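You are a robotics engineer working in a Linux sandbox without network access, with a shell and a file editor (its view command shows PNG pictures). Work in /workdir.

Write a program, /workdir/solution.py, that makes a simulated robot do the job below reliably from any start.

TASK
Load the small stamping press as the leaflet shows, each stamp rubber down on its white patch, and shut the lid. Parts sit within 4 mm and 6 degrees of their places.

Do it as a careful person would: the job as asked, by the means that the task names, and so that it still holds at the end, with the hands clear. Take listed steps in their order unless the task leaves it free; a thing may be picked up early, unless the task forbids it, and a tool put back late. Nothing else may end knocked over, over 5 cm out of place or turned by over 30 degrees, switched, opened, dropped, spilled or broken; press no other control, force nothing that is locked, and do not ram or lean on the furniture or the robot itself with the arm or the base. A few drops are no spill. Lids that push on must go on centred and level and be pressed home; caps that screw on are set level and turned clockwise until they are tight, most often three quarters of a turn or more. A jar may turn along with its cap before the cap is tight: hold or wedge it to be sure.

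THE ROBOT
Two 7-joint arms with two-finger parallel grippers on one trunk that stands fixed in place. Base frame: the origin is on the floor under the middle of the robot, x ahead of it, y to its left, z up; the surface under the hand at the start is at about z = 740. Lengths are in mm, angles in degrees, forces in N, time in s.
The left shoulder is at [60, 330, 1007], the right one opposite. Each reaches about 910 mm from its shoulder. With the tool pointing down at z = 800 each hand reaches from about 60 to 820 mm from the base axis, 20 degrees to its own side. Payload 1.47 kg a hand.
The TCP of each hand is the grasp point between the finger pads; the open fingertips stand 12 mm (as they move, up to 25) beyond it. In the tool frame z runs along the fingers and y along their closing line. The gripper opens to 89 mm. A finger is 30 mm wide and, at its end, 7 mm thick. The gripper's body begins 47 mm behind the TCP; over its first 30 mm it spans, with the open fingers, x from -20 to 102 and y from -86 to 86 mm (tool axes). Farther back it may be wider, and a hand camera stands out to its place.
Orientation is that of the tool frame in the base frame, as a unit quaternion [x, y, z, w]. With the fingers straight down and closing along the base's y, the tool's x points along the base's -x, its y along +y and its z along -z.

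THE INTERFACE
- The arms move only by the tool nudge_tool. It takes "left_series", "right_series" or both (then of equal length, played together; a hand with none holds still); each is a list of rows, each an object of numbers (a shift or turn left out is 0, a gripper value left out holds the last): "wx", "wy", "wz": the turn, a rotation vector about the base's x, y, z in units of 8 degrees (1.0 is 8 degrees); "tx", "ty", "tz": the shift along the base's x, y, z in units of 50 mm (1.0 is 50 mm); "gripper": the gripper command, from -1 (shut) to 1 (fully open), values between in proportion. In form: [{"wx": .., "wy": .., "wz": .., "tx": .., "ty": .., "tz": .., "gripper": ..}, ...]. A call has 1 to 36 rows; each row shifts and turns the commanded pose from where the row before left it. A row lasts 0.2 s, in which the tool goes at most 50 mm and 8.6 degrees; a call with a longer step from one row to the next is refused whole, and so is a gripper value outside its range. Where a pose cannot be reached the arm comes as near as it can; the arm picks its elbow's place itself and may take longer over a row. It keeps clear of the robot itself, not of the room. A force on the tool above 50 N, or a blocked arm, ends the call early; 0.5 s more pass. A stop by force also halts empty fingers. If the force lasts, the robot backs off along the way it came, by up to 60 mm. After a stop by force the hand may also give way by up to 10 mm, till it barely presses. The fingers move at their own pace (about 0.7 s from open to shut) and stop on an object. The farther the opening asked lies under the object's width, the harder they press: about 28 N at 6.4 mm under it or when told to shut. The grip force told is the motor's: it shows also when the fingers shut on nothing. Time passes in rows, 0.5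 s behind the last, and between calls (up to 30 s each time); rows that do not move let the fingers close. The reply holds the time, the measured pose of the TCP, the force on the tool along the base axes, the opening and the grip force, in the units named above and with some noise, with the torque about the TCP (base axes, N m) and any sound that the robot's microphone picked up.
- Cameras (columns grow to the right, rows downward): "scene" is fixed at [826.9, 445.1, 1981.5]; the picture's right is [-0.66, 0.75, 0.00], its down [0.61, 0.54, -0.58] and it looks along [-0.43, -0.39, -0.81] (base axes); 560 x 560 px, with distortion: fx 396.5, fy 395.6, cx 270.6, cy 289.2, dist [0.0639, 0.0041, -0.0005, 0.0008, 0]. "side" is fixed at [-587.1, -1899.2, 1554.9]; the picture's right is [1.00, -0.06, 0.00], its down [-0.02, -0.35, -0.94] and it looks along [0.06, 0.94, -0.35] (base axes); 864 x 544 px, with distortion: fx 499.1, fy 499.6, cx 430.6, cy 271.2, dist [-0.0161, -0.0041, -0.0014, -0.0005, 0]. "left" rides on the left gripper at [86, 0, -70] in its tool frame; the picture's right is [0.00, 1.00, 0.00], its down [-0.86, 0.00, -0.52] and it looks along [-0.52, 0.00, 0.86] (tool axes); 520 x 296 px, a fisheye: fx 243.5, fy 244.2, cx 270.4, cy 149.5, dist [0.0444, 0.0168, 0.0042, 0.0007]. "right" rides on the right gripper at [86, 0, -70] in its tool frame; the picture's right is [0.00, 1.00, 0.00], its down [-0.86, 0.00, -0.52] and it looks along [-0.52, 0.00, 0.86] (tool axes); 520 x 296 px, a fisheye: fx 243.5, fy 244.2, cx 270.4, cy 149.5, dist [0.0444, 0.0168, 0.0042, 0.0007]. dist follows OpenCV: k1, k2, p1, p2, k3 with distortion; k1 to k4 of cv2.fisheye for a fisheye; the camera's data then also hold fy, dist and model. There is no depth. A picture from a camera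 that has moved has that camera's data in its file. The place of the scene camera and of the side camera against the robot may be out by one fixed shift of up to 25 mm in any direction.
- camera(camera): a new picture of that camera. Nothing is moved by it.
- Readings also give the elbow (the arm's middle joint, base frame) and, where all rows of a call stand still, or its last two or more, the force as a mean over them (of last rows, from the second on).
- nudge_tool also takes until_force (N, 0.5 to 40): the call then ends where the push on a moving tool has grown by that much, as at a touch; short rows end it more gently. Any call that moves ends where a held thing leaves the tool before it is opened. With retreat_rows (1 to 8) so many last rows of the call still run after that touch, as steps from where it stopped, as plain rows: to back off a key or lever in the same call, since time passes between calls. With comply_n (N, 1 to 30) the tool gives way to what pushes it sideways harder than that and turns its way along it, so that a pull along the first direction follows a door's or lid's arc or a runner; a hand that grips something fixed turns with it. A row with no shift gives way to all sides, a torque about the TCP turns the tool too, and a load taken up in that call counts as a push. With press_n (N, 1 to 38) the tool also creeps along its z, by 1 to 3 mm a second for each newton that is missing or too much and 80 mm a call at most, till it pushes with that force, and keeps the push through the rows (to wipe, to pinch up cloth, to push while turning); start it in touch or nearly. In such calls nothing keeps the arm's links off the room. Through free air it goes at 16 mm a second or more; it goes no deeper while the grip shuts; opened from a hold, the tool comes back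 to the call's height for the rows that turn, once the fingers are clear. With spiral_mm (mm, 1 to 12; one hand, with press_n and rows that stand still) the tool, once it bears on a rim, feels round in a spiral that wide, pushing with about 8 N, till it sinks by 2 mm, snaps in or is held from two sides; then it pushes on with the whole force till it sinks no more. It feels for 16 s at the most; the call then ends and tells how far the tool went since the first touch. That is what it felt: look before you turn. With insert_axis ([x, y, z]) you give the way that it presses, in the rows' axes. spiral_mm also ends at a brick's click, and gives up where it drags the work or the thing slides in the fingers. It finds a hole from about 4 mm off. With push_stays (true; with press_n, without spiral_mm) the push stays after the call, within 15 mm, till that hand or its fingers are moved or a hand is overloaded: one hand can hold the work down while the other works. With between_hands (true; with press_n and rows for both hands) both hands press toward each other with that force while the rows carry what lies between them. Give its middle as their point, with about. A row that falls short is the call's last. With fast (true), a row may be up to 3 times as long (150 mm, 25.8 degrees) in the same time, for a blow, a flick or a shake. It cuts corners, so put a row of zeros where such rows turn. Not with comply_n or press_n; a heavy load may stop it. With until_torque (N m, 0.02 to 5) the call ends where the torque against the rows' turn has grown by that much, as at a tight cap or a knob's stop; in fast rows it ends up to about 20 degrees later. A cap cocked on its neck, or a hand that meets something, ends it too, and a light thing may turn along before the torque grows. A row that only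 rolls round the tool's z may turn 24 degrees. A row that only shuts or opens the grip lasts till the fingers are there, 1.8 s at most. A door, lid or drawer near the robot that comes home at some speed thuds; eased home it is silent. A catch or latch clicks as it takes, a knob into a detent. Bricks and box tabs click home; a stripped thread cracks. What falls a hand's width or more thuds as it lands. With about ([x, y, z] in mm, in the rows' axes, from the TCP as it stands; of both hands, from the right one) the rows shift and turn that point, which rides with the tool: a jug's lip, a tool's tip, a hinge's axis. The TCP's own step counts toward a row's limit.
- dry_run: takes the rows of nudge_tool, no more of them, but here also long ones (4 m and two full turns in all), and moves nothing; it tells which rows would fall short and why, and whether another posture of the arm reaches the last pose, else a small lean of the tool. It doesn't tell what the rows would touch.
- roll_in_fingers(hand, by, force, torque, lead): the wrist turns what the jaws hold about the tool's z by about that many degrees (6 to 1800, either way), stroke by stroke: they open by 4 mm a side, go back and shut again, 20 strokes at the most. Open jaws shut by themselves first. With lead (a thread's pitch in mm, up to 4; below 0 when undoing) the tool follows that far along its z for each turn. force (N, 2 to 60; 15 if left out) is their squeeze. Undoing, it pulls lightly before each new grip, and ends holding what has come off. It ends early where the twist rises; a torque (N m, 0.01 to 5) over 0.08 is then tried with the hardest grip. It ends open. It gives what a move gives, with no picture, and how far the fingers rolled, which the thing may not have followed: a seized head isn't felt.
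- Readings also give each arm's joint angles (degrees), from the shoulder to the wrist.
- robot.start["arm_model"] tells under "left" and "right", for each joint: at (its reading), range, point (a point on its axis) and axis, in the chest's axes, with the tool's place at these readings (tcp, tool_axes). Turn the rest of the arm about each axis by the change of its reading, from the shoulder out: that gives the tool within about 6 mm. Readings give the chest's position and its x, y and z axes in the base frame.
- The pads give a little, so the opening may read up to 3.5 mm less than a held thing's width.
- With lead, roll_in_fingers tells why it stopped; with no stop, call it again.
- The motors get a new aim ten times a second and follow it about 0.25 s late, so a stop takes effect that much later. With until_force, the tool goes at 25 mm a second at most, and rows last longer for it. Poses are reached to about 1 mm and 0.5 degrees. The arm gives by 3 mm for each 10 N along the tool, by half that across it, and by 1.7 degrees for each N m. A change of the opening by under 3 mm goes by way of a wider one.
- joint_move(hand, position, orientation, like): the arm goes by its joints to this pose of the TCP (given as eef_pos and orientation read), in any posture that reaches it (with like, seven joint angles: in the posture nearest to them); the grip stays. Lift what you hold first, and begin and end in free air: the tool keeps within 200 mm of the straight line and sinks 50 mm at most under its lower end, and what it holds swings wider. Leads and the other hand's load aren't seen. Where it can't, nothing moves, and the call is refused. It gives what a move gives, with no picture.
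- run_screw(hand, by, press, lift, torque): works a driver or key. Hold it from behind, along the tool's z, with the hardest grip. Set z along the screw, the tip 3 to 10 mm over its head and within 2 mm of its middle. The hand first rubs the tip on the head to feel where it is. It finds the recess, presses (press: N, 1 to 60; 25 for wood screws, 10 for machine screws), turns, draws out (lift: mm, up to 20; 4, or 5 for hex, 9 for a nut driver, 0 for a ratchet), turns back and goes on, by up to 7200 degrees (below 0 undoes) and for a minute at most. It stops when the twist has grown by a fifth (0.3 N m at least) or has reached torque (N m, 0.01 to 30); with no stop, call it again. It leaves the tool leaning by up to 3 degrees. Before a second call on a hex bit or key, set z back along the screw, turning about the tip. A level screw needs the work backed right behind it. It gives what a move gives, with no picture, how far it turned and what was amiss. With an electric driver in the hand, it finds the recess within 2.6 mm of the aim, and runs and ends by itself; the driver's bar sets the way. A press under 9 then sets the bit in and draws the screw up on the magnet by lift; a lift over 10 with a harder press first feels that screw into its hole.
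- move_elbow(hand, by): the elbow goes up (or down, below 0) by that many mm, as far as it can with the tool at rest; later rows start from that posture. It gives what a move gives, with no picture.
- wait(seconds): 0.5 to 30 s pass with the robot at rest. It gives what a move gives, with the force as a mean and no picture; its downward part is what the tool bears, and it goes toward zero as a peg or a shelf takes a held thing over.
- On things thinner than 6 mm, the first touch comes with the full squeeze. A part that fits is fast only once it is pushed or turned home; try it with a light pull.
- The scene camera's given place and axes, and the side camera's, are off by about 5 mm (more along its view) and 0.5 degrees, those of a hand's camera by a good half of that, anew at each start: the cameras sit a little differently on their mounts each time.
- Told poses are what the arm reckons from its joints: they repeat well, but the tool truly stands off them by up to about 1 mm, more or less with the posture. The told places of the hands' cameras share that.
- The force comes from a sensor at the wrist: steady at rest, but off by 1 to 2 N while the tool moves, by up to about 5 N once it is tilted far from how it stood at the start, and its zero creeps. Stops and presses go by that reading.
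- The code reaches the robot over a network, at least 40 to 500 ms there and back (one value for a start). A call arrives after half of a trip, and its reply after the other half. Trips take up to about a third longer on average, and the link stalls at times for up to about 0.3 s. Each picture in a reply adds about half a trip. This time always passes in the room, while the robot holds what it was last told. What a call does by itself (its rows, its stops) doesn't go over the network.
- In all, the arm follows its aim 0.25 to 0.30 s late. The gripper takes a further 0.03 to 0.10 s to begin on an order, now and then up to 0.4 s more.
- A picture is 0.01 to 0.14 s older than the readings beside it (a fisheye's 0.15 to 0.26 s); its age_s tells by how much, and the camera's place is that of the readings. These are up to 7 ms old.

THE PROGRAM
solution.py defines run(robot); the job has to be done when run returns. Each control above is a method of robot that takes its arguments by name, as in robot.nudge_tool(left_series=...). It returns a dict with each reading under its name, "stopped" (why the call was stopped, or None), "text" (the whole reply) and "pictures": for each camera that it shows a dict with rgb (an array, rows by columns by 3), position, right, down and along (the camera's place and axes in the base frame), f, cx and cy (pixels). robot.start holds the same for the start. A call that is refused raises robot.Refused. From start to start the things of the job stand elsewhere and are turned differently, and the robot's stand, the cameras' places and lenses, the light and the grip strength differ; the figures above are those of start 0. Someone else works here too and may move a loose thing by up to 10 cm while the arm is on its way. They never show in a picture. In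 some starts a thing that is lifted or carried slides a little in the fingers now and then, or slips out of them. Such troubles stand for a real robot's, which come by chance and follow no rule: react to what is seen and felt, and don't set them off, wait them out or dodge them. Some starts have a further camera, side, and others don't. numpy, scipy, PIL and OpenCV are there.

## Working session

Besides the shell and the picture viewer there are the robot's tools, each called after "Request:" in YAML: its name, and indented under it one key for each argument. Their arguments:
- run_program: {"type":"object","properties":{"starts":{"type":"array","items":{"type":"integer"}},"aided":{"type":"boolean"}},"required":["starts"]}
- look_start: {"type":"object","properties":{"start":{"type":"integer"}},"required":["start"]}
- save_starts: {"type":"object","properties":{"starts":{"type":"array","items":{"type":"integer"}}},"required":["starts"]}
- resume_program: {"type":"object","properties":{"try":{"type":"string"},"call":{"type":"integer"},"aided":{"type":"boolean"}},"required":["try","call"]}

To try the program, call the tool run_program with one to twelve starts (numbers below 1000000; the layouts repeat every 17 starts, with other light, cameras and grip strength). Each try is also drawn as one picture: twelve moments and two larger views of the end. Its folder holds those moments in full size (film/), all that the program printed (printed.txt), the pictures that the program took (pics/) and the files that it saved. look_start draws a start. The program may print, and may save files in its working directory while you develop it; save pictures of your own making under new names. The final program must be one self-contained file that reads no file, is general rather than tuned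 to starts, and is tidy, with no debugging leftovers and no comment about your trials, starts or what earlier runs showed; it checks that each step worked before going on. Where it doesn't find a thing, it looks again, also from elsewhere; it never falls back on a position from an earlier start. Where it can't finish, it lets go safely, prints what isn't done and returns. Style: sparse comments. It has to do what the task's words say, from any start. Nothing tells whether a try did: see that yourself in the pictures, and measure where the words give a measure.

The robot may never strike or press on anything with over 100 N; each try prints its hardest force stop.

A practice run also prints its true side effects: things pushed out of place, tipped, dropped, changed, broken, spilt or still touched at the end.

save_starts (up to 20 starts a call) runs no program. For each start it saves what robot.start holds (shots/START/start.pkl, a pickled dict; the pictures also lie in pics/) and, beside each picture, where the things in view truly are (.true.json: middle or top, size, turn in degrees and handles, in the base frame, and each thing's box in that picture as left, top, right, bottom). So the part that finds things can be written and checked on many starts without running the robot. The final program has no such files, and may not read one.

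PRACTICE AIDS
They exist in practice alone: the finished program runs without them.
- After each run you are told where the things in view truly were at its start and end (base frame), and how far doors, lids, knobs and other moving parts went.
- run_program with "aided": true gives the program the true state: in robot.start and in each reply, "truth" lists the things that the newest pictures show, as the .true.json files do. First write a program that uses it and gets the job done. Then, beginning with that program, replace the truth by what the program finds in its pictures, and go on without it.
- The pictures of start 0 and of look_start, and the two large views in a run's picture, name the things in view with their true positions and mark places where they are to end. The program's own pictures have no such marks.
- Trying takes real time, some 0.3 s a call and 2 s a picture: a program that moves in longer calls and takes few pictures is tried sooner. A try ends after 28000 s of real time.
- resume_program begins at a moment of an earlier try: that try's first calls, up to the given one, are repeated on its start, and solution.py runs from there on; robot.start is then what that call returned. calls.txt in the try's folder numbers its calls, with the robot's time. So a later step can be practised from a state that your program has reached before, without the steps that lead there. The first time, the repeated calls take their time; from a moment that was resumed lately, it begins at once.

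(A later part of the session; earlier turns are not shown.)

```bash
cd /workdir && cat dev/p3c.py; cat dev/x_err.py
```

```text
# ---------------------------------------------------------------- the magnets and stamps

class Parts:
    def __init__(self, bench, lid):
        self.bench, self.lid = bench, lid
        self.known, self.placed, self.mistaken, self.last_seen = [], bench.placed, [], {}
        for view in bench.overview:
            if view.arm is bench.left:
                self.spot(view, view.onto(view.centre, TABLE), 320)
        self.board = np.median([part.pose.p for part in self.known if part.kind is not MAGNET] or [np.zeros(3)], 0)
        pointed = [part for part in self.known if part.kind in (HEART, BUTTERFLY)]
        if pointed:
            self.last_seen = dict.fromkeys(KINDS, [max(pointed, key=lambda p: p.score).pose])
        for part in self.known:
            part.pose = self.as_before(part.kind, part.pose)
        TRACE("known", bench.left, [(p.kind.name[2:7], round(p.score, 2), *p.pose.p[:2].round().tolist()) for p in self.known])

    # what lies where

    def as_before(self, kind, pose):
        """Of the poses that look the same, the one that keeps a stamp's top side."""
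        return kind.like(pose, min(self.last_seen.get(kind, [pose]), key=lambda seen: seen.gap(pose)[0]))

    def loose(self, kind=None):
        return [part for part in self.known if part not in self.placed.values() and kind in (None, part.kind)]

    def goal(self, place):
        """A magnet keeps a little off the card, so as not to land on its edge."""
        aside = np.abs(place.pose.R[:, 1]) * 1.6 * (place.kind is MAGNET)
        return self.bench.press @ self.bench.card.toward(CORNERED, 0.5) @ (place.pose + aside)

    def in_well(self, point):
        return (np.abs(self.bench.press.inv @ point)[:2] < FRAME).all()

    def overlap(self, part):
        """How far the part reaches over the card's edge."""
        card = Box(self.bench.press @ self.bench.card + Z * CARD_TOP, (*CARD.half[:2], 20))
        return -card.distance(part.corners()).min()

    def from_lid(self, points):
        return np.min([Column(box.corners()).beside(points) for box in self.bench.lid_boxes(OPEN)], 0)

    def covered(self, part, margin=2.0):
        return not part.on_lid and self.from_lid(part.corners()).min() < margin

    def columns(self, without=None):
        """What the fingers have to keep clear of."""
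        press = self.bench.press
        boxes = [Box(press @ Pose.flat(*(side * (FRAME + WELL) / 2), RIM - 8), (*np.where(side, 8, FRAME), 8))
                 for side in np.r_[np.eye(2), -np.eye(2)]]
        boxes += [self.bench.room["tray"], *(self.bench.lid_boxes(OPEN) if self.bench.lid_angle == OPEN else ())]
        return [Column(thing.corners()) for thing in boxes + self.known if thing and thing is not without]

    def look_alike(self, kind, points):
        """Whether the points meet the leaflet's pictures, the napkins or the lid's teal tab."""
        tab = self.bench.lid_boxes(self.bench.lid_angle)[1] if kind is MAGNET else None
        boxes = self.bench.room["leaflet"], self.bench.room["tray"], tab
        return any(box.distance(points).min() < 2 for box in boxes if box)

    def spot(self, view, near, radius):
        """Notes the missing parts that the view shows."""
        near = np.r_[near[:2], TABLE + 8]
        for kind in dict.fromkeys(place.kind for place in PLACES if place not in self.placed):
            for score, pose in kind.spot(view, near, radius)[:10]:
                if self.look_alike(kind, np.linspace(pose.p + 4 * Z, view.camera().p, 150)):
                    continue
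                if any(k is kind and np.linalg.norm(pose.p - p) < 12 for k, p in self.mistaken):
                    continue
                rivals = [part for part in self.known if part.pose.gap(pose)[0] < 16]
                if all(score > part.score for part in rivals):
                    self.known = [part for part in self.known if part not in rivals]
                    self.known.append(Part(kind, self.as_before(kind, pose), score))
        for kind in KINDS:
            for part in sorted(self.loose(kind), key=lambda p: -p.score)[6 if kind is MAGNET else 2:]:
                self.known.remove(part)

    def look_around(self, point, turn=180):
        view = self.bench.look_over(point, turn, 260)
        if view is not None:
            self.spot(view, point, 230)
            TRACE("around", view.arm, point[:2], [(p.kind.name[2:7], round(p.score, 2), *p.pose.p[:2].round().tolist()) for p in self.loose() if p.score < 1])

    def close_views(self, part, turn):
        """Two pictures from either side of the part."""
        point, options = part.pose.p, []
        for rank, arm in enumerate(self.bench.arms_for(point)):
            for lean, flip in itertools.product((0, 20, 35), (0, 180)):
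                if not options or min(option[0] for option in options) > 2 * rank + lean / 20:
                    R = outward(arm, point, lean) @ rot(Z, part.pose.yaw + turn + flip) @ DOWN
                    tools = [Pose(point + R @ vec(-22, side, -75), R) for side in (-45, 45)]
                    tools = [tool + Z * max(0, RIM + 14 - (tool @ finger_points(89))[:, 2].min()) for tool in tools]
                    plan = arm.plan(tools, 89)
                    if plan:
                        options.append((plan[0] + 2 * rank + lean / 20, arm, plan[1], tools))
        if not options:
            return None
        _, arm, q, tools = min(options, key=lambda option: option[0])
        arm.travel(tools[0], q)
        first = arm.look()
        arm.follow(tools[1])
        return [first, arm.look()]

    def inspect(self, part):
        """Measures the part and its neighbours from close by; forgets what is not there."""
        for turn in (0, 50, -70):
            views, tray = self.close_views(part, turn), self.bench.room["tray"]
            if views and self.in_well(part.pose.p):
                self.bench.track_press(views[1])
            if views and tray and tray.distance(part.pose.p) < 50:
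                self.bench.room["tray"] = fit_tray(views, [tray.pose])
            found = views and locate(views, part.kind, part.pose, 30)
            TRACE("inspect", views and views[0].arm, part.kind.name, found and (found[0].p, round(found[0].yaw), found[0].R[2], round(found[1], 2)))
            if found:
                break
        if not found or self.look_alike(part.kind, found[0].p) or any(
                other.pose.gap(found[0])[0] < 6 for other in self.placed.values() if other is not part):
            self.known.remove(part)
            return False
        part.blocked = part.blocked if part.pose.gap(found[0])[0] < 5 else ()
        part.pose, part.score = levelled(found[0]), 1.0
        for other in self.loose():
            if other is not part and other.score < 1 and other.pose.gap(part.pose)[0] < 65:
                found = locate(views, other.kind, other.pose, 15)
                if found and found[0].gap(part.pose)[0] > 6:
                    other.pose, other.score = levelled(found[0]), 1.0
                elif other.score < 0.7:
                    self.known.remove(other)
        return True

    def find(self, place):
        """A loose part for that place, freshly measured; of those in the well, the nearest."""
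        def promise(part):
            away = part.pose.gap(self.goal(place))[0] if self.in_well(part.pose.p) else np.inf
            return part.score >= 0.65, not self.covered(part, 20), -away, part.score

        kind, rounds = place.kind, [self.bench.press.p]
        rounds += [vec(x, y, 0) for x, y in ((620, 220), (580, 430), (420, 280), (720, 60), (430, 20))]
        spots, self.mistaken = [*rounds, "lid", vec(740, 380, 0), vec(560, -220, 0), "again", *rounds], []
        for step in range(40):
            if self.loose(kind):
                part = max(self.loose(kind), key=promise)
                likely = part.score > 0.65
                if self.inspect(part):
                    return part
                self.mistaken.append((kind, part.pose.p))
                if likely:
                    self.look_around(part.pose.p)
            elif not spots:
                break
            elif not isinstance(spot := spots.pop(0), str):
                self.look_around(spot, 180 if step % 2 else 110)
            elif spot == "lid":
                self.uncover()
            else:
                self.mistaken = []
        raise Trouble(f"{kind.name} is not to be found")

    @cached_property
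    def bare(self):
        """The edge of the stamps' board hardly shows, so all around the stamps is left out."""
        points = plane((530, 150), (250, 350), 5, TABLE)
        off_board = np.linalg.norm(points - self.board, axis=-1) > 240
        return points[off_board & np.any([plain(view, points) for view in self.bench.overview], 0)]

    def clearings(self, near):
        """Free spots of the bench, the nearest first."""
        room = [Column(box.corners()) for box in self.bench.room.values() if box] + self.columns()
        gaps = [column.beside(self.bare) for column in room] + [self.from_lid(self.bare) - 10]
        spots = self.bare[np.min(gaps, 0) > 50]
        spots = spots[np.argsort(np.linalg.norm((spots - near)[:, :2], axis=1))]
        for _ in range(14):
            if len(spots):
                yield spots[0]
                spots = spots[np.linalg.norm(spots - spots[0], axis=1) > 70]

    # moving one part

    def plan(self, part, goals, grips=None):
        """The handiest way to bring the part to one of the goals, or None. The fingers swing wide as they let go."""
        columns, options, best = self.columns(part), [], (np.inf, None)
        around = [column for column in columns if not part.on_lid or column.top > part.pose.p[2] + 4]
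        for grip in grips or part.grips():
            fingers, take = finger_points(grip.width + 5), part.pose @ grip.tool
            spare = min([9] + [column.distance(take @ fingers) for column in around])
            risk = 15 * part.risk(take @ fingers)
            for goal in goals if spare > -0.5 else ():
                gap, swing = (min([9] + [column.distance(goal @ grip.tool @ points) for column in columns])
                              for points in (fingers, finger_points(grip.width + 14)))
                if gap > 0:
                    cost = (grip.cost + risk + max(0, 5 - spare) / 2 + max(0, 2 - gap) + max(0, 1 - swing)
                            + abs(part.pose.gap(goal)[1]) / 360)
                    opening = grip.width + 5 + np.clip(2 * spare - 3, 0, 0 if part.blocked else 4)
                    options.append((cost, grip, goal, opening))
        for cost, grip, goal, opening in sorted(options, key=lambda option: option[0]):
            if cost > best[0] - 0.3:
                break
            take, put, height = part.pose @ grip.tool, goal @ grip.tool, self.carry_height(part.pose.p, goal.p)
            for rank, arm in enumerate(self.bench.arms_for(part.pose.p)):
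                plan = arm.plan([take + Z * 40, take, *carried(take, put, grip, height), put, put + Z * 45], opening)
                if plan and cost + plan[0] + rank < best[0]:
                    best = cost + plan[0] + rank, Move(arm, plan[1], grip, goal, opening, height)
        return best[1]

    def carry_height(self, start, end):
        """As low as the way allows."""
        tall = [box for box in self.bench.room.values() if box and box.top > LID_TOP + 6]
        for height in (max(783, start[2] + 15), 835):
            way = np.linspace(np.r_[start[:2], height], np.r_[end[:2], height], 30)
            if all(d.min() >= min(42, d[0] - 2, d[-1] - 2) for d in (box.distance(way) for box in tall)):
                return height
        return 900

    @staticmethod
    def refit(view, part):
        """The part's pose in one picture, or None if it is not about where it was."""
        pose, share = fit_marks([view], part.pose, part.kind.marks, (4, 4, 0, 0, 0, 4), (5, 3, 2))
        TRACE("refit", view.arm, part.kind.name, share, *part.pose.gap(pose))
        return pose if share > 0.5 else None

    def pick(self, part, move):
        """Returns the tool's pose at the grip."""
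        arm, grip, take = move.arm, move.grip, part.pose @ move.grip.tool
        arm.grip(move.opening)
        arm.travel(take + Z * 40, move.q)
        view = arm.look()
        with_press = self.in_well(part.pose.p) and self.bench.track_press(view)
        pose = self.refit(view, part)
        part.doubted = not part.doubted and (pose is None or part.pose.gap(pose)[0] > 3.5)
        if part.doubted:
            raise Miss(f"{part.kind.name} is no longer there")
        if with_press and pose:
            take = pose @ grip.tool
        arm.follow(take + Z * 20, speed=60)
        arm.trim(take + Z * 20)
        if arm.follow(take + Z * 9, speed=12, guard=2) or arm.touch(-Z * 18, speed=5) is not None:
            floor = arm.pose.p[2] + part.kind.tip_gap - take.p[2]
        else:
            floor = 0.0
        TRACE("down", arm, floor, grip.width, move.opening, grip.cost)
        if floor < 4.5:
            take += Z * min(max(floor, -1.5), floor / 2 + 1)
            arm.follow(take, speed=15)
            if -4.5 < arm.grip(0) - grip.width < 2.5:
                arm.loaded = True
                TRACE("held", arm)
                return take
            arm.grip(move.opening)
        part.blocked += (take @ finger_points(move.opening),)
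        arm.follow(arm.aim + Z * 45, speed=60)
        raise Miss(f"the fingers got no hold of {part.kind.name}")

    def hold_check(self, part, move, stop):
        """A part that is gone may have fallen anywhere on the way."""
        arm = move.arm
        if stop or arm.opening < move.grip.width - 5:
            TRACE("lost", arm, stop)
            last = arm.pose @ move.grip.tool.inv
            self.last_seen[part.kind] = [part.pose.toward(last, share) for share in np.linspace(0, 1, 9)]
            part.pose, arm.loaded = Pose.flat(*last.p[:2], TABLE + 8, last.yaw), arm.opening >= move.grip.width - 5
            arm.let_go()
            raise Miss(f"{part.kind.name} slipped from the fingers")

    def release(self, arm):
        """Lets go from a little higher where the fingers' swing then passes over a neighbour."""
        swung = arm.pose @ finger_points(round(arm.opening) + 18)
        others = [Column(other.corners()) for other in self.placed.values()]
        rise = next((up for up in range(6) if all(other.distance(swung + Z * up) > 0.5 for other in others)), 0)
        TRACE("release", arm, rise)
        if rise:
            arm.follow(arm.aim + Z * rise, speed=20)
        arm.grip(arm.opening + 5)
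        arm.loaded = False
        arm.follow(arm.aim + Z * 12, speed=20)
        arm.follow(arm.aim + Z * 38, speed=100)

    def set_down(self, part, move, put, unsure):
        """Lets the part go where it touches down. Returns False, still holding it, if it touches much too early.
        A magnet is let go just over the grid sheet: it jolts all the sheets if it snaps on while it is held."""
        arm = move.arm
        if arm.follow(put + Z * unsure, speed=15, guard=2) and arm.opening > move.grip.width - 5:
            return False
        if part.kind is MAGNET and self.in_well(put.p):
            arm.trim(put + Z * unsure, 0.3)
        else:
            for force in (1.5, 2.5, 3.5):
                arm.touch(Z * (put.p[2] - 5 - arm.aim.p[2]), speed=3, force=force)
                if arm.pose.p[2] < put.p[2] + 1.2:
                    break
        TRACE("put", arm, arm.pose.p - put.p, arm.force)
        self.hold_check(part, move, None)
        part.pose, part.blocked = Pose(arm.pose.p, put.R) @ move.grip.tool.inv, ()
        self.last_seen[part.kind] = [part.pose]
        self.release(arm)
        return True

    def shift(self, part, move):
        """Within the well, one picture places both the part and the press, so that its errors cancel."""
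        arm, grip, in_press = move.arm, move.grip, self.in_well(move.goal.p)
        relative, brought = self.bench.press.inv @ move.goal, not self.in_well(part.pose.p)
        take, put = self.pick(part, move), move.goal @ grip.tool
        lifted, hover = carried(take, put, grip, move.height)
        self.hold_check(part, move, arm.follow(take + Z * 8, speed=20, guard=15))
        self.hold_check(part, move, arm.follow(lifted, hover, speed=120))
        free = True
        if in_press:
            if brought:
                free = self.bench.track_press(arm.look()) and move.goal.gap(self.bench.press @ relative)[0] < 15
            TRACE("hover", arm, free)
            put = self.bench.press @ relative @ grip.tool
        if free:
            self.hold_check(part, move, arm.follow(put + Z * 20, speed=40))
            arm.trim(put + Z * 20)
            if self.set_down(part, move, put, 6 if in_press else 14):
                part.pose.p[2] = move.goal.p[2] if in_press else part.pose.p[2]
                return
        self.hold_check(part, move, arm.follow(hover, lifted, speed=120))
        if not self.set_down(part, move, take, 6):
            arm.let_go()
        self.bench.see_press()
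        raise Miss(f"the place for {part.kind.name} was not free")

    # moving parts out of awkward places

    def set_aside(self, part, near, suits=lambda moved: True):
        for spot in self.clearings(near):
            lying = rot(Z, part.pose.yaw) @ rot(X, 90 * np.sign(part.pose.R[2, 1]) * part.on_side)
            goals = [Pose(spot + Z * (6 if part.on_side else 4), rot(Z, turn) @ lying) for turn in (0, 90, -90)]
            move = self.plan(part, goals, part.grips(by_the_end=True))
            if move and suits(move.goal):
                self.shift(part, move)
                return True
        return False

    def topple(self, part):
        """Tips a magnet that lies on its side so far that it falls flat when let go."""
        side = np.sign(part.pose.R[2, 1])
        for spot in self.clearings(part.pose.p):
            goals = [Pose(spot + Z * 7.5, rot(Z, yaw) @ rot(X, side * 35)) for yaw in range(0, 360, 45)]
            move = not part.blocked and self.plan(part, goals, [part.grip(90 + 90 * side, 0, -10)])
            if move:
                self.shift(part, move)
                part.pose = Pose.flat(*part.pose.p[:2], part.pose.p[2] - 3.5, part.pose.yaw)
                return True
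        return self.set_aside(part, vec(480, 250, 0))

    def drag(self, part):
        """Draws a magnet that cannot be gripped nearer and away from what hems it in."""
        def freedom(shift):
            corners = part.corners() + shift
            gaps = [box.distance(corners).min() for box in self.bench.room.values() if box]
            gaps += [column.beside(corners).min() for column in self.columns(part)]
            return min(60, *gaps) - np.linalg.norm(corners[0] - self.bench.arms_for(corners[0])[0].chain.shoulder) / 2

        shift, press = max((rot(Z, turn) @ X * 35 for turn in range(0, 360, 30)), key=freedom), self.bench.press
        self.bench.slide(press.inv @ part.pose.p, part.corners()[:, 2].max(), press.R.T @ shift)
        part.pose += shift

    def uncover(self):
        """Moves away what lies under the open lid."""
        hidden = [part.pose.p for part in self.loose() if self.covered(part, 30)]
        point = np.mean(hidden or [self.bench.lid_boxes(OPEN)[1].pose.p], 0)
        with suppress(Miss), self.lid.raised(point):
            self.mistaken = []
            self.look_around(point)
            self.look_around(self.bench.lid_frame(OPEN) @ (0.75 * TAB), 150)
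            for _ in range(10):
                hidden = [part for part in self.loose() if self.covered(part, 30)]
                if not hidden:
                    break
                part = max(hidden, key=lambda p: (-len(p.blocked), p.score))
                with suppress(Miss):
                    if self.inspect(part) and self.covered(part, 30) and not self.set_aside(part, part.pose.p):
                        self.known.remove(part)
                        self.mistaken.append((part.kind, part.pose.p))

    # the places

    def sits(self, part, place, within):
        """Measured both from the card and from the press. The card is placed less surely once stamps cover it."""
        goals = [self.bench.press @ card @ place.pose for card in (self.bench.card, CORNERED)]
        distance, turn = np.abs([goal.gap(part.kind.like(part.pose, goal)) for goal in goals]).max(0)
        overlap = self.overlap(part) if part.kind is MAGNET else 0
        TRACE("sits", None, part.kind.name, distance, turn, part.pose.p[2] - place.pose.p[2], overlap)
        return (distance < within and turn < 1.5 * within and overlap < (1.8 if len(self.placed) > 4 else 0.1)
                and not part.tilted and abs(part.pose.p[2] - place.pose.p[2]) < 3)

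    def check(self, view, part, place, within):
        """Looks from close by unless the one picture leaves room to spare.
        A magnet is left alone if it may be, as it takes the grid sheet along when it is lifted."""
        within = 3.6 if part.kind is MAGNET else within
        pose = self.refit(view, part)
        part.pose = pose or part.pose
        if pose and self.sits(part, place, within - 0.6):
            return True
        return self.inspect(part) and self.sits(part, place, within)

    def review(self, within):
        """Strikes off the parts that are out of place. The card is put right first, as long as it is bare."""
        if any(place.kind is not MAGNET for place in self.placed):
            view = self.bench.see_card()
        else:
            view = self.bench.corner_card(2.2 if len(self.placed) == 4 else 1.2)
        for place, part in list(self.placed.items()):
            if not self.check(view, part, place, within):
                del self.placed[place]

    def fill(self, place):
        """Magnets that lie amiss in the well are taken out, and all is looked over before one is set again."""
        shaken = False
        for attempt in range(14):
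            try:
                if shaken and not any(self.in_well(magnet.pose.p) for magnet in self.loose(MAGNET)):
                    shaken = False
                    self.review(3.4)
                part = self.find(place)
                turns = (0, 180) if place.kind is MAGNET else (0,)
                goals = [self.goal(place) @ Pose.flat(0, 0, 0, turn) for turn in turns]
                if part.kind is MAGNET and self.in_well(part.pose.p):
                    shaken = True
                    if self.relay(part, goals):
                        continue
                awkward = self.covered(part) or part.on_side or part.tilted or part.blocked
                move = not awkward and self.plan(part, goals)
                if move:
                    self.shift(part, move)
                    view = move.arm.look()
                    self.bench.track_press(view)
                    if self.check(view, part, place, min(2.7 + 0.15 * attempt, 3.3)):
                        self.placed[place] = part
                        return
                elif not self.covered(part) and (self.topple(part) if part.on_side else self.relay(part, goals)):
                    continue
                elif self.covered(part, 30):
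                    self.uncover()
                elif part.kind is MAGNET:
                    self.drag(part)
            except Miss:
                TRACE("miss", None, str(sys.exc_info()[1]))
                continue
        raise Trouble(f"{place.kind.name} cannot be brought to its place")

    def relay(self, part, goals):
        """Puts the part where it can be gripped anew, perhaps by the other hand."""
        def suits(pose):
            known, self.known = self.known, [other for other in self.known if other is not part]
            move, self.known = self.plan(Part(part.kind, pose), goals), known
            return move is not None

        return self.set_aside(part, vec(460, (part.pose.p[1] + goals[0].p[1]) / 2, 0), suits)

    def load(self, places):
        for within in (3.0, 3.2, 3.4, 3.6, 3.7):
            for place in places:
                if place not in self.placed:
                    self.fill(place)
            self.review(within)
            if len(self.placed) == len(places):
                return
        raise Trouble("the parts do not stay in their places")


def run(robot):
    bench = Bench(robot)
    lid = Lid(bench)
    steps = ["opening the lid", "foam pad", "grid sheet", "card", "magnets", "stamps", "shutting the lid"]
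    TRACE("start", bench)
    try:
        bench.survey()
        sheets = Sheets(bench)
        lid.turn_to(OPEN)
        steps.pop(0)
        for sheet in (PAD, GRID, CARD):
            sheets.load(sheet)
            steps.pop(0)
        parts = Parts(bench, lid)
        parts.load(PLACES[:4])
        steps.pop(0)
        parts.load(PLACES)
        steps.pop(0)
        lid.turn_to(0.0)
        print("The press is loaded and shut.")
    except (Trouble, robot.Refused) as trouble:
        print(f"Not done: {', '.join(steps)} ({trouble}).")
    for arm in (bench.left, bench.right):
        with suppress(Trouble, robot.Refused):
            arm.let_go()

# practice only: misplaces some magnets, and stops after the magnets
_set_down=Parts.set_down; NUM=[0]; RNG=[None]; BAD=[()]
def set_down(self,part,move,put,unsure):
    if part.kind is MAGNET and self.in_well(put.p):
        NUM[0]+=1
        if NUM[0] in BAD[0]:
            r=RNG[0]; loc=self.bench.press.inv@move.goal; inward=-np.abs(loc.R[:,1]); along=loc.R[:,0]
            d=[inward*r.uniform(2,4.5),inward*r.uniform(2,4.5),along*r.choice([-1,1])*r.uniform(4,6),-inward*3][r.integers(4)]
            put=put+self.bench.press.R@d; say('INJECT',NUM[0],d); EV.append(f'inj{NUM[0]}'); move.arm.follow(put+Z*20,speed=30)
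    return _set_down(self,part,move,put,unsure)
Parts.set_down=set_down
def _run(robot):
    b=Bench(robot); TRACE('start',b); lid=Lid(b)
    try:
        b.survey(); s=Sheets(b); RNG[0]=r=np.random.default_rng(int(abs(b.left.chain.at).sum()*10+b.press.p[0]*100))
        first=r.integers(1,4); BAD[0]=(first,5)
        for sheet in (PAD,GRID,CARD): s.load(sheet)
        P=Parts(b,lid); P.load(PLACES[:4]); print('magnets done, drops',NUM[0])
    except (Trouble,robot.Refused) as e: print('TROUBLE',e)
```

```bash
cd /workdir && tail -n +150 runs/098_start524/trace.txt; cat runs/098_start524/printed.txt
```

```text
820 hover True  r o11.8
829 put [-0.1 -0.4  6.5] [-0.2 -0.2 -0.6]  r o11.8 |teal m hand[ 1.7 -0.2 24.2] y-0 t1
829 release 0  r o11.8
834 track False 1.0 0.43 0.08  r o16.6
834 refit a magnet 1.0 2.8 -0.33  r o16.6
834 sits a magnet 4.3 0.55 -0.00 -2.1 
839 track False 1.00 0.28 -0.04  r o17.0
839 inspect a magnet [ 459.6 -120.3  752.3] -74 [ 0. -0.  1.] 1.0  r o17.0
839 sits a magnet 3.8 0.69 -1.0 -2.1 
845 track False 1.00 0.35 -0.01  r o16.6
845 inspect a magnet [ 459.4 -120.3  752.6] -74 [ 0. -0.  1.] 1.0  r o16.6
850 track False 1.00 0.65 -0.01  r o21.1
850 refit a magnet 0.97 0.75 0.21  r o21.1
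860 down 1.5 12 21.0 0.00  r o21.1
862 held  r o11.8 |teal m hand[-2.   0.  25.4] y-0 t1
873 put [-0.2  0.2  0.9] [-0.3 -0.1 -0.2]  r o11.8 |teal m hand[-1.2 -0.1 25.3] y-0 t1
873 release 0  r o11.8
882 track False 0.93 1.3 -0.09  r o88.8
882 see card [ 0.5  1.5 -0. ] 0.20 1.00  r o88.8
882 card [-17.5 -16.5  -0. ] 0.20  r o88.8
895 slide [-2.7 -7.3 -0. ] [-3.4  0.   5.9]  r o50.3 |magnet [  0.3  -0.1 748. ] y0 t0
900 track False 0.94 0.12 0.00  r o88.8
900 see card [ 0.3  0.6 -0. ] 0.11 1.00  r o88.8
900 card [-17.7 -17.4  -0. ] 0.11  r o88.8
908 inspect a magnet [ 366.2 -146.6  744. ] -74 [-0.  0.  1.] 1.0  r o88.8
915 refit a magnet 0.98 2.4 0.59  r o20.7
922 down -0.01 12 21 0.00  r o20.7
924 held  r o11.8 |teal m hand[ 0.6 -0.2 23.9] y-0 t4
929 track False 1.00 1.5 0.12  r o11.8
929 hover True  r o11.8
INJECT 5 [-0.  -2.7 -0. ]
938 put [-0.   0.1  6.4] [-0.1  0.  -0.6]  r o11.8 |teal m hand[ 0.3  0.5 24.1] y-1 t4
938 release 0  r o11.8
943 track False 0.97 1.1 0.01  r o17.0
943 refit a magnet 1.0 1.9 -0.11  r o17.0
943 sits a magnet 3.1 0.17 -0.00 1.9  |teal m [-42.7  67.4 754. ] y-180 t4 |lilac  [-17. -17. 750.] y0 t0
949 track False 0.92 0.48 -0.09  r o17.0
949 inspect a magnet [ 462.8 -119.3  753.8] -74 [0. 0. 1.] 1.0  r o17.0
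949 sits a magnet 3.0 0.09 0.55 2.2 
955 track False 0.91 0.17 -0.01  r o17.0
955 inspect a magnet [ 462.9 -119.5  753.5] -74 [0. 0. 1.] 1.0  r o17.0
959 track False 0.94 0.60 0.06  r o21.1
959 refit a magnet 1.0 1.1 -0.23  r o21.1
966 down 0.84 12 21 0.00  r o21.1
968 held  r o11.8 |small  [  3.5   0.  749. ] y0 t0 |teal m hand[-1.8  0.2 25. ] y-1 t4 |lilac  hand[21.6 83.2 29.1] y-1 t0 |magnet hand[41.  67.1 30. ] y-1 t0 |thick  hand[39.7 67.7 33. ] y-1 t0
982 put [-0.2 -0.1  0.6] [-0.1  0.2 -0.2]  r o11.8
982 release 0  r o11.8
991 track False 0.96 2.1 -0.26  r o88.8
991 see card [ 0.7  3.4 -0. ] -0.05 1.00  r o88.8
991 card [-17.3 -14.6  -0. ] -0.05  r o88.8
1005 slide [-2.  -9.3 -0. ] [-2.6 -0.2  4.7]  r o50.3 |lilac  [-18.5 -18.7 750. ] y0 t0 |magnet [  0.3  -0.1 749. ] y0 t0
1010 track False 0.89 0.27 0.02  r o88.8
1010 see card [ 0.2  0.5 -0. ] 0.11 1.00  r o88.8
1010 card [-17.8 -17.5  -0. ] 0.11  r o88.8
1017 inspect a magnet [ 366.3 -147.4  744. ] -74 [-0.  0.  1.] 1.0  r o88.8
1025 refit a magnet 1.0 2.6 -0.03  r o20.4
1034 down -0.24 12 21 0.00  r o20.4
1036 held  r o11.8
1041 track False 0.99 1.6 0.06  r o11.8
1041 hover True  r o11.8 |teal m hand[ 1.1 -0.1 24.1] y-1 t0
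1050 put [-0.2  0.5  5.6] [-0.1 -0.2 -0.2]  r o11.8 |teal m hand[ 0.7 -0.4 24.3] y-0 t0
1050 release 0  r o11.8
1055 track False 0.99 0.45 0.12  r o16.6
1055 refit a magnet 1.0 2.3 -0.54  r o16.6
1055 sits a magnet 4.4 0.72 -0.00 -2.2 
1060 track False 1.0 0.43 -0.11  r o16.6
1060 inspect a magnet [ 458.5 -120.5  752.7] -74 [ 0. -0.  1.] 1.0  r o16.6
1060 sits a magnet 3.8 0.42 -0.61 -2.1 
END fo0.6 gr0.4 li0.8 te2.2 te53.6 te97.9/y90 te159.8/y90 st326.7/y164 bu419.0/y179 da505.0/y164 gr304.2/y164 le476.4/y144 he397.7/y164 lid[178.0]
TROUBLE a magnet cannot be brought to its place
fo0.6 gr0.4 li0.8 te2.2 te53.6 te97.9/y90 te159.8/y90 st326.7/y164 bu419.0/y179 da505.0/y164 gr304.2/y164 le476.4/y144 he397.7/y164 lid[178.0] 416miss inj1 630lost 636miss inj5
```

```bash
cd /workdir && cat dev/p3.py
```

```text
# ---------------------------------------------------------------- the bench and the press

def camera_pose(eye, yaw, pitch):
    """The tool pose whose camera stands at the eye and looks down, toward yaw; pitch turns it further down."""
    R = rot(Z, yaw) @ rot(Y, pitch) @ DOWN
    return Pose(np.asarray(eye, float) - R @ CAMERA_AT, R)


def outward(arm, point, lean):
    """A turn that leans a hand over the point back toward its shoulder."""
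    return rot(rot(Z, heading(point - arm.chain.shoulder)) @ Y, -lean)


def overlooks(arm, point, turn, height):
    away = heading(point - arm.chain.shoulder)
    eye = np.r_[point[:2], RIM + height] - rot(Z, away + turn) @ X * 0.3 * height
    return [camera_pose(eye + Z * rise - rot(Z, away) @ X * back, away + turn, 10)
            for rise in (0, 55) for back in (0, 40, 80, 120, 160)]


class Bench:
    """The two arms and what is known of the things around them."""

    def __init__(self, robot):
        state, self.room = dict(robot.start), {}
        self.left, self.right = (Arm(robot, side, state, self.room) for side in ("left", "right"))
        self.left.other, self.right.other = self.right, self.left
        self.press, self.card, self.lid_angle = None, None, OPEN
        self.overview, self.placed = [], {}

    def arms_for(self, point):
        """The free arms, the handier one first."""
        return sorted((arm for arm in (self.left, self.right) if not arm.busy),
                      key=lambda arm: np.linalg.norm(point - arm.chain.shoulder) + 150 * arm.parked)

    def survey(self):
        views = [self.left.look(), self.right.look()]
        for view in views:
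            view.arm.gain = measure_cast(view)
        self.room.update(wall=find_wall(views), leaflet=find_leaflet(views))
        self.room["holder"] = Box(Pose.flat(500, -400, 820), (400, 300, 80))
        try:
            self.left.park()
        except Trouble:
            self.right.park()
        for x, y, yaw in ((600, -170, -90), (600, -370, -90), (600, -600, 90), (580, 150, 90), (560, 400, -90)):
            arm = self.left if y > 0 else self.right
            if arm.reach(*(camera_pose((x - back, y, 1110 - y / 20), yaw, 12) for back in (0, 40, 80))):
                self.overview.append(arm.look())
        views += self.overview
        self.room["leaflet"] = find_leaflet(views)
        if self.room["leaflet"] is None:
            raise Trouble("the leaflet is not to be seen")
        self.set_press(find_press(views))
        self.calibrate(self.left)
        self.calibrate(self.right)
        self.room["tray"] = find_tray([view for view in views if view.arm is self.left])

    def set_press(self, pose):
        if pose is None:
            raise Trouble("the press is not to be seen")
        before, self.press = self.press, Pose.flat(*pose.p[:2], 0, pose.yaw)
        for part in self.placed.values():
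            part.pose = self.press @ before.inv @ part.pose
        self.room["press"] = Box(self.press @ Pose.flat(5, 0, 745), (97, 116, 20))
        self.room["lid"] = self.lid_boxes(self.lid_angle)[0]

    def lid_frame(self, angle):
        return self.press @ Pose(HINGE, rot(Y, angle))

    def lid_boxes(self, angle):
        """The lid's plate and its tab."""
        frame = self.lid_frame(angle)
        return Box(frame @ Pose.flat(-93, 0, 2), (94, 115, 2.5)), Box(frame @ Pose.flat(*TAB), TAB_HALF)

    def calibrate(self, arm):
        """Finds how the hand's camera sits from pictures of the press taken all round."""
        for _ in range(3):
            views = [arm.look() for turn, height in ((55, 200), (140, 270), (220, 200), (305, 270))
                     if arm.reach(*overlooks(arm, self.press.p, turn, height))]
            pose, arm.mount = find_press(views), np.zeros(6)
            if pose is not None and len(views) > 2:
                pose, share = fit_marks(views, Pose.flat(*pose.p[:2], 0, pose.yaw), press_marks,
                                        (20, 20, 0, 0, 0, 5), (12, 8, 4, 2, 2), calibrate=True)
                self.set_press(pose)
                if share > 0.8:
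                    return
        raise Trouble(f"the {arm.side} camera gets no steady view of the press")

    def print_marks(self, view, card, reach):
        """The stamps that are in their places and the white patches that are still free."""
        found = []
        for place in PLACES:
            part = self.placed.get(place)
            if place.kind is not MAGNET:
                where = (self.press @ self.card).inv @ part.pose if part else place.pose
                marks = place.kind.marks if part else place.kind.patch_marks
                found += [(where @ points, *rest) for points, *rest in marks(view, card @ where, reach)]
        return found

    def all_marks(self, view, press, reach):
        inside = self.print_marks(view, press @ self.card, reach) if self.card else []
        return press_marks(view, press, reach) + [(self.card @ points, *rest) for points, *rest in inside]

    def track_press(self, view, by_card=True):
        """Updates the press's pose and the camera's height from one picture; tells whether it could."""
        for fresh, marks in itertools.product((False, True), [self.all_marks] * by_card + [press_marks]):
            pose = find_press([view]) if fresh else self.press
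            if pose is not None:
                pose, share = fit_marks([view], Pose.flat(*pose.p[:2], 0, pose.yaw), marks,
                                        (10, 10, 1.5, 0, 0, 4), (10, 6, 3, 2) if fresh else (6, 3, 2))
                TRACE("track", view.arm, fresh, share, *self.press.gap(pose))
                if share > (0.7 if fresh else 0.45 + 0.05 * self.press.gap(pose)[0]):
                    view.told += -Z * pose.p[2]
                    self.set_press(pose)
                    return True
        return False

    def look_over(self, point, turn, height):
        for arm in self.arms_for(point):
            if arm.reach(*overlooks(arm, point, turn, height)):
                return arm.look()
        return None

    def press_views(self, by_card=True):
        for turn, height in ((180, 220), (100, 200), (260, 240), (140, 340), (20, 300), (220, 180), (60, 180)):
            view = self.look_over(self.press.p, turn, height)
            if view is not None and self.track_press(view, by_card):
                yield view

    def see_press(self):
        for view in self.press_views():
            return view
        raise Trouble("the press is not to be seen")

    def see_card(self):
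        """Measures the card in the press by its white patches and its stamps. Returns the view."""
        for view in self.press_views(by_card=False):
            for shift in sorted(itertools.product(range(-20, 61, 10), repeat=2), key=np.linalg.norm):
                pose, share = fit_marks([view], self.press @ (CORNERED + vec(*shift, 0)), self.print_marks,
                                        (10, 10, 0, 0, 0, 6), (10, 6, 3, 2))
                if share > 0.55:
                    self.card = self.press.inv @ pose
                    TRACE("see card", view.arm, self.card.p - CORNERED.p, self.card.yaw, share)
                    return view
        raise Trouble("the card's print is not to be seen in the press")

    def rest_finger(self, point, height, opening=0):
        """Sets the fingertips down on a point in the press frame. Returns the arm and the height that it felt."""
        point = self.press @ vec(*point[:2], height)
        for sideways, lean, arm, turn in itertools.product((0, 90), (0, 20, 35, 50), self.arms_for(point), (180, 0)):
            R = outward(arm, point, lean) @ rot(Z, heading(point - arm.chain.shoulder) + turn + sideways) @ DOWN
            tool = Pose(point - R @ lowest_corner(R, opening), R)
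            plan = arm.plan([tool + Z * 40, tool], opening)
            if plan and plan[0] < 3:
                arm.grip(opening)
                arm.travel(tool + Z * 40, plan[1])
                if not arm.follow(tool + Z * 12, speed=20, guard=2):
                    arm.touch(-Z * 18, speed=5)
                return arm, height + arm.pose.p[2] - tool.p[2]
        raise Trouble("the fingertips find no way there")

    def feel(self, point, height):
        arm, felt = self.rest_finger(point, height)
        arm.follow(arm.aim + Z * 40)
        TRACE("feel", arm, point, felt - height)
        return felt - height

    def slide(self, point, height, shift, turn=0.0, opening=0):
        """Draws what lies there along under the fingertips."""
        arm, _ = self.rest_finger(point, height, opening)
        tip, R = lowest_corner(arm.aim.R, opening), rot(Z, turn) @ arm.aim.R
        arm.wipe(Pose(arm.aim @ tip + self.press.R @ shift - R @ tip, R), 4.5)
        TRACE("slide", arm, shift, arm.force)
        arm.follow(arm.aim + Z * 40)

    def corner_card(self, within=1.2):
        """A card on the rim is first drawn to the middle, and one that lies askew is straightened on one wall."""
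        for attempt in range(8):
            view, card = self.see_card(), self.card
            distance, turn = card.gap(CORNERED)
            TRACE("card", self.right, card.p, card.yaw)
            if distance < within + 0.2 * attempt and abs(turn) < 1 + 0.1 * attempt:
                return view
            on_rim = not self.placed and (np.abs(Box(card, CARD.half).corners()[:, :2]) > WELL + 2.5).any()
            shift = -card.p if on_rim else np.minimum(CORNERED.p - card.p, -0.3) * (1, abs(turn) < 2.5, 0)
            beyond = 4 if on_rim else 6 + min(abs(turn), 8)
            self.slide(card.p, CARD_TOP, shift + unit(shift) * beyond, turn, 50)
        raise Trouble("the card does not stay in the corner")


# ---------------------------------------------------------------- the sheets

ENTRY, ROLL = vec(20, 14, 0), 6.0


class Sheets:
    def __init__(self, bench):
        self.bench, self.arm, self.room = bench, bench.right, bench.room
        self.standing, self.holder = [PAD, GRID, CARD], Pose.flat(600, -320, SLOT, 90)
        for sheet in self.standing:
            if self.spot([view for view in bench.overview if view.arm is self.arm], sheet):
                break

    def load(self, sheet):
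        """A sheet that slips and is not back in its holder is looked for on the press."""
        pose = self.see(sheet)
        if pose is None:
            raise Trouble(f"{sheet.name} is not to be seen in its holder")
        for attempt in range(4):
            box = self.room.pop(sheet)
            try:
                self.lay(sheet, *self.take(sheet, pose))
                break
            except Miss:
                TRACE("miss", self.arm, str(sys.exc_info()[1]))
                if attempt == 3:
                    raise
            self.room[sheet] = box
            pose = self.see(sheet)
            if pose is None:
                del self.room[sheet]
                break
        self.standing.remove(sheet)
        if sheet is CARD:
            self.bench.corner_card()
        else:
            self.seat(sheet)

    def spot(self, views, sheet):
        """One sheet tells where the holder and the other sheets stand."""
        pose = find_sheet(views, sheet, views[1].camera().p) if len(views) > 2 else None
        if pose is not None:
            front = pose.R[:, 2] * np.sign(pose.R[1, 2])
            self.holder = Pose.flat(*(pose.p - front * sheet.slot)[:2], SLOT, heading(front))
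            self.room["holder"] = Box(self.holder + Z * 10, (58, 108, 17))
            for other in self.standing:
                middle = self.holder @ Pose.flat(other.slot, 0, other.half[0])
                self.room[other] = Box(middle, np.add(other.half[::-1], 2))
        return pose

    def see(self, sheet):
        """Looks at the sheet's upper edge from the front, from above and from behind."""
        asides = [(0, 250), (80, 230), (-80, 230), (160, 250), (-160, 250), (0, 210)]
        aside, height = 0, 190
        for _ in range(10):
            top, front = self.holder @ vec(sheet.slot + aside, 0, 2 * sheet.half[0]), self.holder.R[:, 0]
            views = [self.arm.look() for ahead in (0.55, 0.0, -0.45)
                     if self.arm.reach(*(camera_pose(top + (front * ahead + Z) * (height - back / 4) - X * back,
                                                     heading(-front * sense), 20 - 36 * ahead * sense)
                                         for sense in (1, -1) for back in (0, 40, 80, 120)))]
            pose = self.spot(views, sheet)
            if pose is not None and np.linalg.norm((pose.p - top)[:2]) < 25:
                return pose
            if pose is None and not asides:
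                break
            aside, height = asides.pop(0) if pose is None else (0, 190)
        return None

    def leaning(self, sheet, turn, angle, offset, roll=0.0):
        """The sheet with its lowest corner that far from a corner of the well, raised by the angle about its foot."""
        corner = Pose(np.r_[-WELL, sheet.rest] + offset, rot(X, roll) @ rot(Y, -angle))
        return self.bench.press @ Pose.flat(0, 0, 0, turn) @ corner @ Pose.flat(*sheet.half)

    def ladder(self, sheet, turn, lean, grip, offset):
        """Tool poses that let the sheet's upper edge down on the lower one of the opened fingers."""
        first = self.leaning(sheet, turn, lean, offset)
        up, across = first.R[:, 0], first.R[:, 2]
        above = (sheet.rest + 2 if sheet is CARD else RIM + 2 if turn else LID_TOP + 1) + 7 * cos(lean) + 8 * sin(lean)
        last = np.degrees(np.arcsin((above - sheet.rest) / (2 * sheet.half[0])))
        poses = []
        for share in np.linspace(0, 1, 6):
            angle = lean - 10 + share * (last - lean + 10)
            edge = self.leaning(sheet, turn, angle, offset) @ (sheet.half[0], grip.p[1], -sheet.half[2])
            poses.append(Pose(edge + up * (tip_reach(50) - 24 + 16 * share) + across * 25, (first @ grip).R))
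        away = poses[-1] + unit(up * (1, 1, 0)) * 16
        return poses + [away, away + Z * 40]

    def plan(self, sheet, pose):
        """Where the reach is short, the sheet is held off its middle or drawn nearer along its slot as it rises."""
        options, nearer = [], pose.R[:, 1] * -np.sign(pose.R[0, 1])
        rise = max([2 * other.half[0] for other in self.standing if other is not sheet] + [45]) + 20
        for aside, back in itertools.product((0, 25, -25, 50, -50), (0, 90)):
            for sense in (1, -1):
                grip = Pose(vec(sheet.half[0] + tip_reach(0) - 26, aside, 0), np.c_[sense * Y, -sense * Z, -X])
                take = [pose @ grip + shift for shift in (Z * 45, 0, Z * 45, Z * rise + nearer * back)]
                taking = self.arm.plan(take, 24)
                for turn, lean in itertools.product((0,) if sheet is CARD else (0, 180), (50, 60, 70, 78, 86)):
                    lay = [self.leaning(sheet, turn, lean, ENTRY + Z * 60, ROLL) @ grip,
                           self.leaning(sheet, turn, lean, 0) @ grip]
                    laying = taking and self.arm.plan(lay + self.ladder(sheet, turn, lean, grip, 0), 50)
                    if laying:
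                        cost = taking[0] + laying[0] + turn / 60 + (lean - 50) / 10 + 2 * (lean > 80)
                        options.append((cost, grip, take, taking[1], turn, lean, laying[1]))
            if options:
                return min(options, key=lambda option: option[0])[1:]
        raise Trouble(f"{sheet.name} cannot be brought to the press")

    def take(self, sheet, pose):
        """Draws the sheet out of its holder and brings it over the press."""
        arm = self.arm
        grip, (above, on, *out), take_q, turn, lean, lay_q = self.plan(sheet, pose)
        arm.grip(24)
        arm.travel(above, take_q)
        arm.trim(above)
        stop = arm.follow(on, speed=25, guard=3)
        if not stop:
            arm.trim(on)
            arm.grip(0)
        TRACE("pinch", arm, stop)
        if stop or arm.opening < sheet.half[2] or arm.follow(on + Z * 30, speed=25, guard=10):
            arm.grip(24)
            arm.follow(above + Z * 20, speed=25)
            raise Miss(f"the fingers got no hold of {sheet.name}")
        arm.follow(*out, speed=100)
        arm.loaded = arm.opening > sheet.half[2]
        TRACE("out", arm)
        if arm.loaded:
            load = [np.r_[grip.inv @ (vec(x, y, 0) * sheet.half), 10]
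                    for x in np.linspace(-1, 1, 5) for y in np.linspace(-1, 1, 7)]
            arm.travel(self.leaning(sheet, turn, lean, ENTRY + Z * 60, ROLL) @ grip, lay_q, load)
            self.bench.track_press(arm.look())
            TRACE("hover", arm)
        self.hold_check(sheet)
        return grip, turn, lean

    def hold_check(self, sheet):
        if self.arm.opening <= sheet.half[2]:
            self.arm.loaded = False
            self.arm.let_go()
            raise Miss(f"{sheet.name} slipped from the fingers")

    def lay(self, sheet, grip, turn, lean):
        """Feels for the well's side, floor and end with the sheet's foot, then lets it down.
        A thin sheet may give way in the fingers unfelt; the picture's measures hold then."""
        def tool(shift=0.0, roll=0.0):
            return self.leaning(sheet, turn, lean, offset + Z * shift, roll) @ grip

        arm, well = self.arm, self.bench.press.R @ rot(Z, turn)
        offset = ENTRY + Z * (RIM - 7 - sheet.rest)
        arm.follow(tool(28, ROLL), speed=60)
        arm.trim(tool(28, ROLL))
        self.hold_check(sheet)
        calm = arm.force
        if arm.follow(tool(0, ROLL), speed=8, guard=2):
            grip += X * (arm.pose.p[2] - tool(-offset[2], ROLL).p[2]) / sin(lean)
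            TRACE("slid", arm, grip.p)
            arm.follow(tool(0, ROLL), speed=10)
        self.hold_check(sheet)
        side = arm.touch(well @ -Y * 2 * ENTRY[1], speed=3, force=1.5)
        TRACE("side", arm, side)
        offset[1] -= 0 if side is None else side - 1.2
        arm.follow(tool(), speed=8, guard=4)
        for _ in range(3):
            pushed = (arm.force - calm) @ well[:, 1]
            TRACE("pushed", arm, pushed)
            if abs(pushed) > 1:
                offset[1] += 0.7 * np.sign(pushed)
                arm.follow(tool(), speed=10)
        depth = arm.touch(-Z * (offset[2] + 10), speed=4, force=3)
        self.hold_check(sheet)
        TRACE("floor", arm, depth and depth - offset[2])
        offset[2] -= (offset[2] if depth is None else depth) - 1.5
        arm.follow(tool(), speed=10)
        run = arm.touch(well @ -X * 23, speed=3, force=1.5)
        offset -= (23 if run is None else run - 0.5, 0, 1)
        arm.follow(tool(), speed=10)
        arm.grip(50)
        arm.loaded = False
        *rungs, away, up = self.ladder(sheet, turn, lean, grip, offset * (0, 1, 0))
        if not arm.follow(*rungs, speed=25, guard=4):
            arm.touch(well @ -X * (2 + 2 * sheet.half[2]), speed=3, force=1.5)
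            TRACE("ladder", arm, run)
            arm.follow(away, up, speed=25, guard=4)
        TRACE("ladder", arm)
        arm.let_go()

    def square_up(self, sheet):
        """Draws a sheet that lies on the rim over the well. Tells whether it saw one."""
        views = [self.bench.look_over(self.bench.press.p, turn, 250) for turn in (180, 100, 260)]
        pose = find_fallen([view for view in views if view], sheet, self.bench.press)
        TRACE("fallen", self.arm, pose and (pose.p, pose.yaw, pose.R[2]))
        if pose is not None:
            point = pose.p * (0.5, 0.5, 1)
            self.bench.slide(point, point[2] + sheet.half[2], (pose.inv @ point - point) * (1, 1, 0), -pose.yaw, 50)
        return pose is not None

    def seat(self, sheet):
        top = sheet.rest + 2 * sheet.half[2]
        for _ in range(8):
            view = self.bench.see_press()
            dark, seen = view.sample(self.bench.press @ plane((0, 0), WELL - 15, 4, top), 1 - lit_grey(view))
            proud = self.bench.feel(vec(0, 0), top)
            if proud < -3.3 if sheet is PAD else dark[seen].mean() > 0.5:
                raise Trouble(f"{sheet.name} is not in the well")
            if proud < 2.5:
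                return
            if proud < 0.7 * (RIM - sheet.rest) or not self.square_up(sheet):
                high = max((X, -X, Y, -Y), key=lambda side: self.bench.feel(side[:2] * (WELL - 25), top))
                self.bench.slide(high[:2] * (WELL - 25), top, -20 * high)
        raise Trouble(f"{sheet.name} does not lie flat in the well")
```

```bash
cd /workdir && for s in 521 523 526; do echo == $s; grep -n -E "INJECT|sits a magnet|END" runs/098_start$s/trace.txt | cut -c1-150; done; ls runs | tail -40 | tr '\n' ' '
```

```text
== 521
62:INJECT 1 [ 4.6  0.  -0. ]
67:535 sits a magnet 4.1 0.30 -0.00 -1.2  |teal m [-39.2  70.4 753. ] y-180 t0
70:543 sits a magnet 5.0 0.21 0.00 -1.8 
92:647 sits a magnet 2.0 0.88 -0.00 -1.4  |teal m [-43.3  70.3 753. ] y-180 t0
103:707 sits a magnet 0.87 0.44 -0.00 -0.32  |teal m [ 11.8  69.5 753. ] y0 t1
114:757 sits a magnet 1.9 0.31 -0.00 -1.7  |teal m [ 46.2  25.9 753. ] y90 t0
121:INJECT 5 [-2.1 -0.  -0. ]
126:811 sits a magnet 0.95 0.12 -0.00 -0.45  |teal m [ 45.3 -63.3 754. ] y-90 t6
131:817 sits a magnet 1.6 0.45 -0.00 -1.3 
133:817 sits a magnet 0.40 0.34 -0.00 -0.02 
135:817 sits a magnet 1.4 0.08 -0.00 -1.00 
137:817 sits a magnet 0.82 0.06 -0.00 0.23 
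140:826 sits a magnet 1.5 0.10 -0.80 -0.58 
141:END fo0.6 gr0.6 li0.5 te1.5 te1.0 te1.7 te0.8/t6 st362.9/y105 bu473.9/y120 da526.8/y105 gr304.3/y105 le276.8/y-96/t0 he419.8/y105 lid[178.0]
== 523
66:INJECT 1 [-0.  -2.4 -0. ]
71:573 sits a magnet 0.92 0.39 0.00 0.34  |teal m [-43.5  68.3 754. ] y0 t6
74:581 sits a magnet 0.88 0.32 -0.11 0.10 
85:632 sits a magnet 2.2 0.09 0.00 -1.5  |teal m [ 12.   70.2 753. ] y-180 t0
110:781 sits a magnet 2.3 0.16 0.00 -1.5  |teal m [ 46.   26.5 753. ] y90 t0
143:961 sits a magnet 1.9 0.64 0.00 -1.4  |teal m [ 46.6 -61.2 753. ] y90 t0
148:967 sits a magnet 0.69 0.16 -0.11 0.68 
151:974 sits a magnet 0.66 0.35 0.20 -0.12 
153:974 sits a magnet 1.7 0.54 0.00 -1.3 
155:974 sits a magnet 0.72 0.12 0.00 -0.38 
157:974 sits a magnet 2.6 0.19 0.00 -0.55 
158:END fo1.1 gr0.1 li0.9 te1.2/t6 te1.6 te1.2 te2.4 st275.3/y148 bu375.9/y163 da460.5/y148 gr263.3/y148 le437.5/y128 he359.8/y148 lid[178.0]
== 526
75:592 sits a magnet 2.7 0.87 -0.00 -1.5  |teal m [-43.8  70.7 753. ] y-179 t1
83:INJECT 2 [-0.  -3.6 -0. ]
88:635 sits a magnet 1.7 0.45 -0.00 -0.10  |teal m [ 10.9  68.7 754. ] y1 t6
99:673 sits a magnet 2.1 0.39 -0.00 -1.8  |teal m [ 46.5  27.9 753. ] y91 t0
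145:955 sits a magnet 1.5 0.33 -0.00 -0.69  |teal m [ 46.3 -63.1 753. ] y90 t0
150:960 sits a magnet 3.2 1.2 -0.00 -1.5 
153:967 sits a magnet 4.0 0.61 -0.38 -2.5 
155:967 sits a magnet 1.5 0.09 -0.00 -0.39 
157:967 sits a magnet 2.4 0.74 -0.00 -0.85 
159:967 sits a magnet 0.75 0.13 0.00 -0.01 
172:1009 sits a magnet 1.3 0.21 -0.00 -0.09 
174:1009 sits a magnet 2.6 0.60 0.00 -1.4 
176:1009 sits a magnet 1.0 0.09 0.00 -0.55 
183:INJECT 5 [0. 3. 0.]
188:1052 sits a magnet 4.8 0.27 -0.00 -3.8  |teal m [-43.1  73.4 753. ] y-180 t0
191:1058 sits a magnet 4.2 0.33 0.42 -3.2 
204:1102 sits a magnet 1.3 0.15 -0.00 -0.20 
206:1102 sits a magnet 2.4 0.77 0.00 -1.4 
208:1102 sits a magnet 0.95 0.22 0.00 -0.46 
219:1148 sits a magnet 2.0 0.25 -0.00 -0.91 
224:1153 sits a magnet 1.2 0.48 -0.00 0.02 
226:1153 sits a magnet 2.4 0.69 0.00 -1.4 
228:1153 sits a magnet 0.94 0.12 0.00 -0.49 
230:1153 sits a magnet 1.2 0.17 -0.00 0.13 
233:1160 sits a magnet 1.7 0.17 -0.07 -0.47 
234:END fo1.4 gr0.4 li0.9 te2.4 te1.2/t5 te2.1 te0.5 st337.3/y-165 bu408.7/y-150 da500.1/y-165 gr194.5/y-165 le477.2/y175 he397.9/y-165 lid[178.0]
088_start1104 088_start1105 088_start1106 088_start1107 088_start1108 088_start1109 088_start1110 088_start1111 089_start1111 089_start1112 089_start1113 089_start1114 089_start1115 089_start1116 089_start1117 089_start1118 089_start1119 089_start1120 089_start1121 089_start1122 090_start1113 091_start1113 092_start1113 093_start1113 094_start1113 095_start1113 096_start1113 097_start1113 098_start519 098_start520 098_start521 098_start522 098_start523 098_start524 098_start525 098_start526 098_start527 098_start528 098_start529 098_start530 
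```

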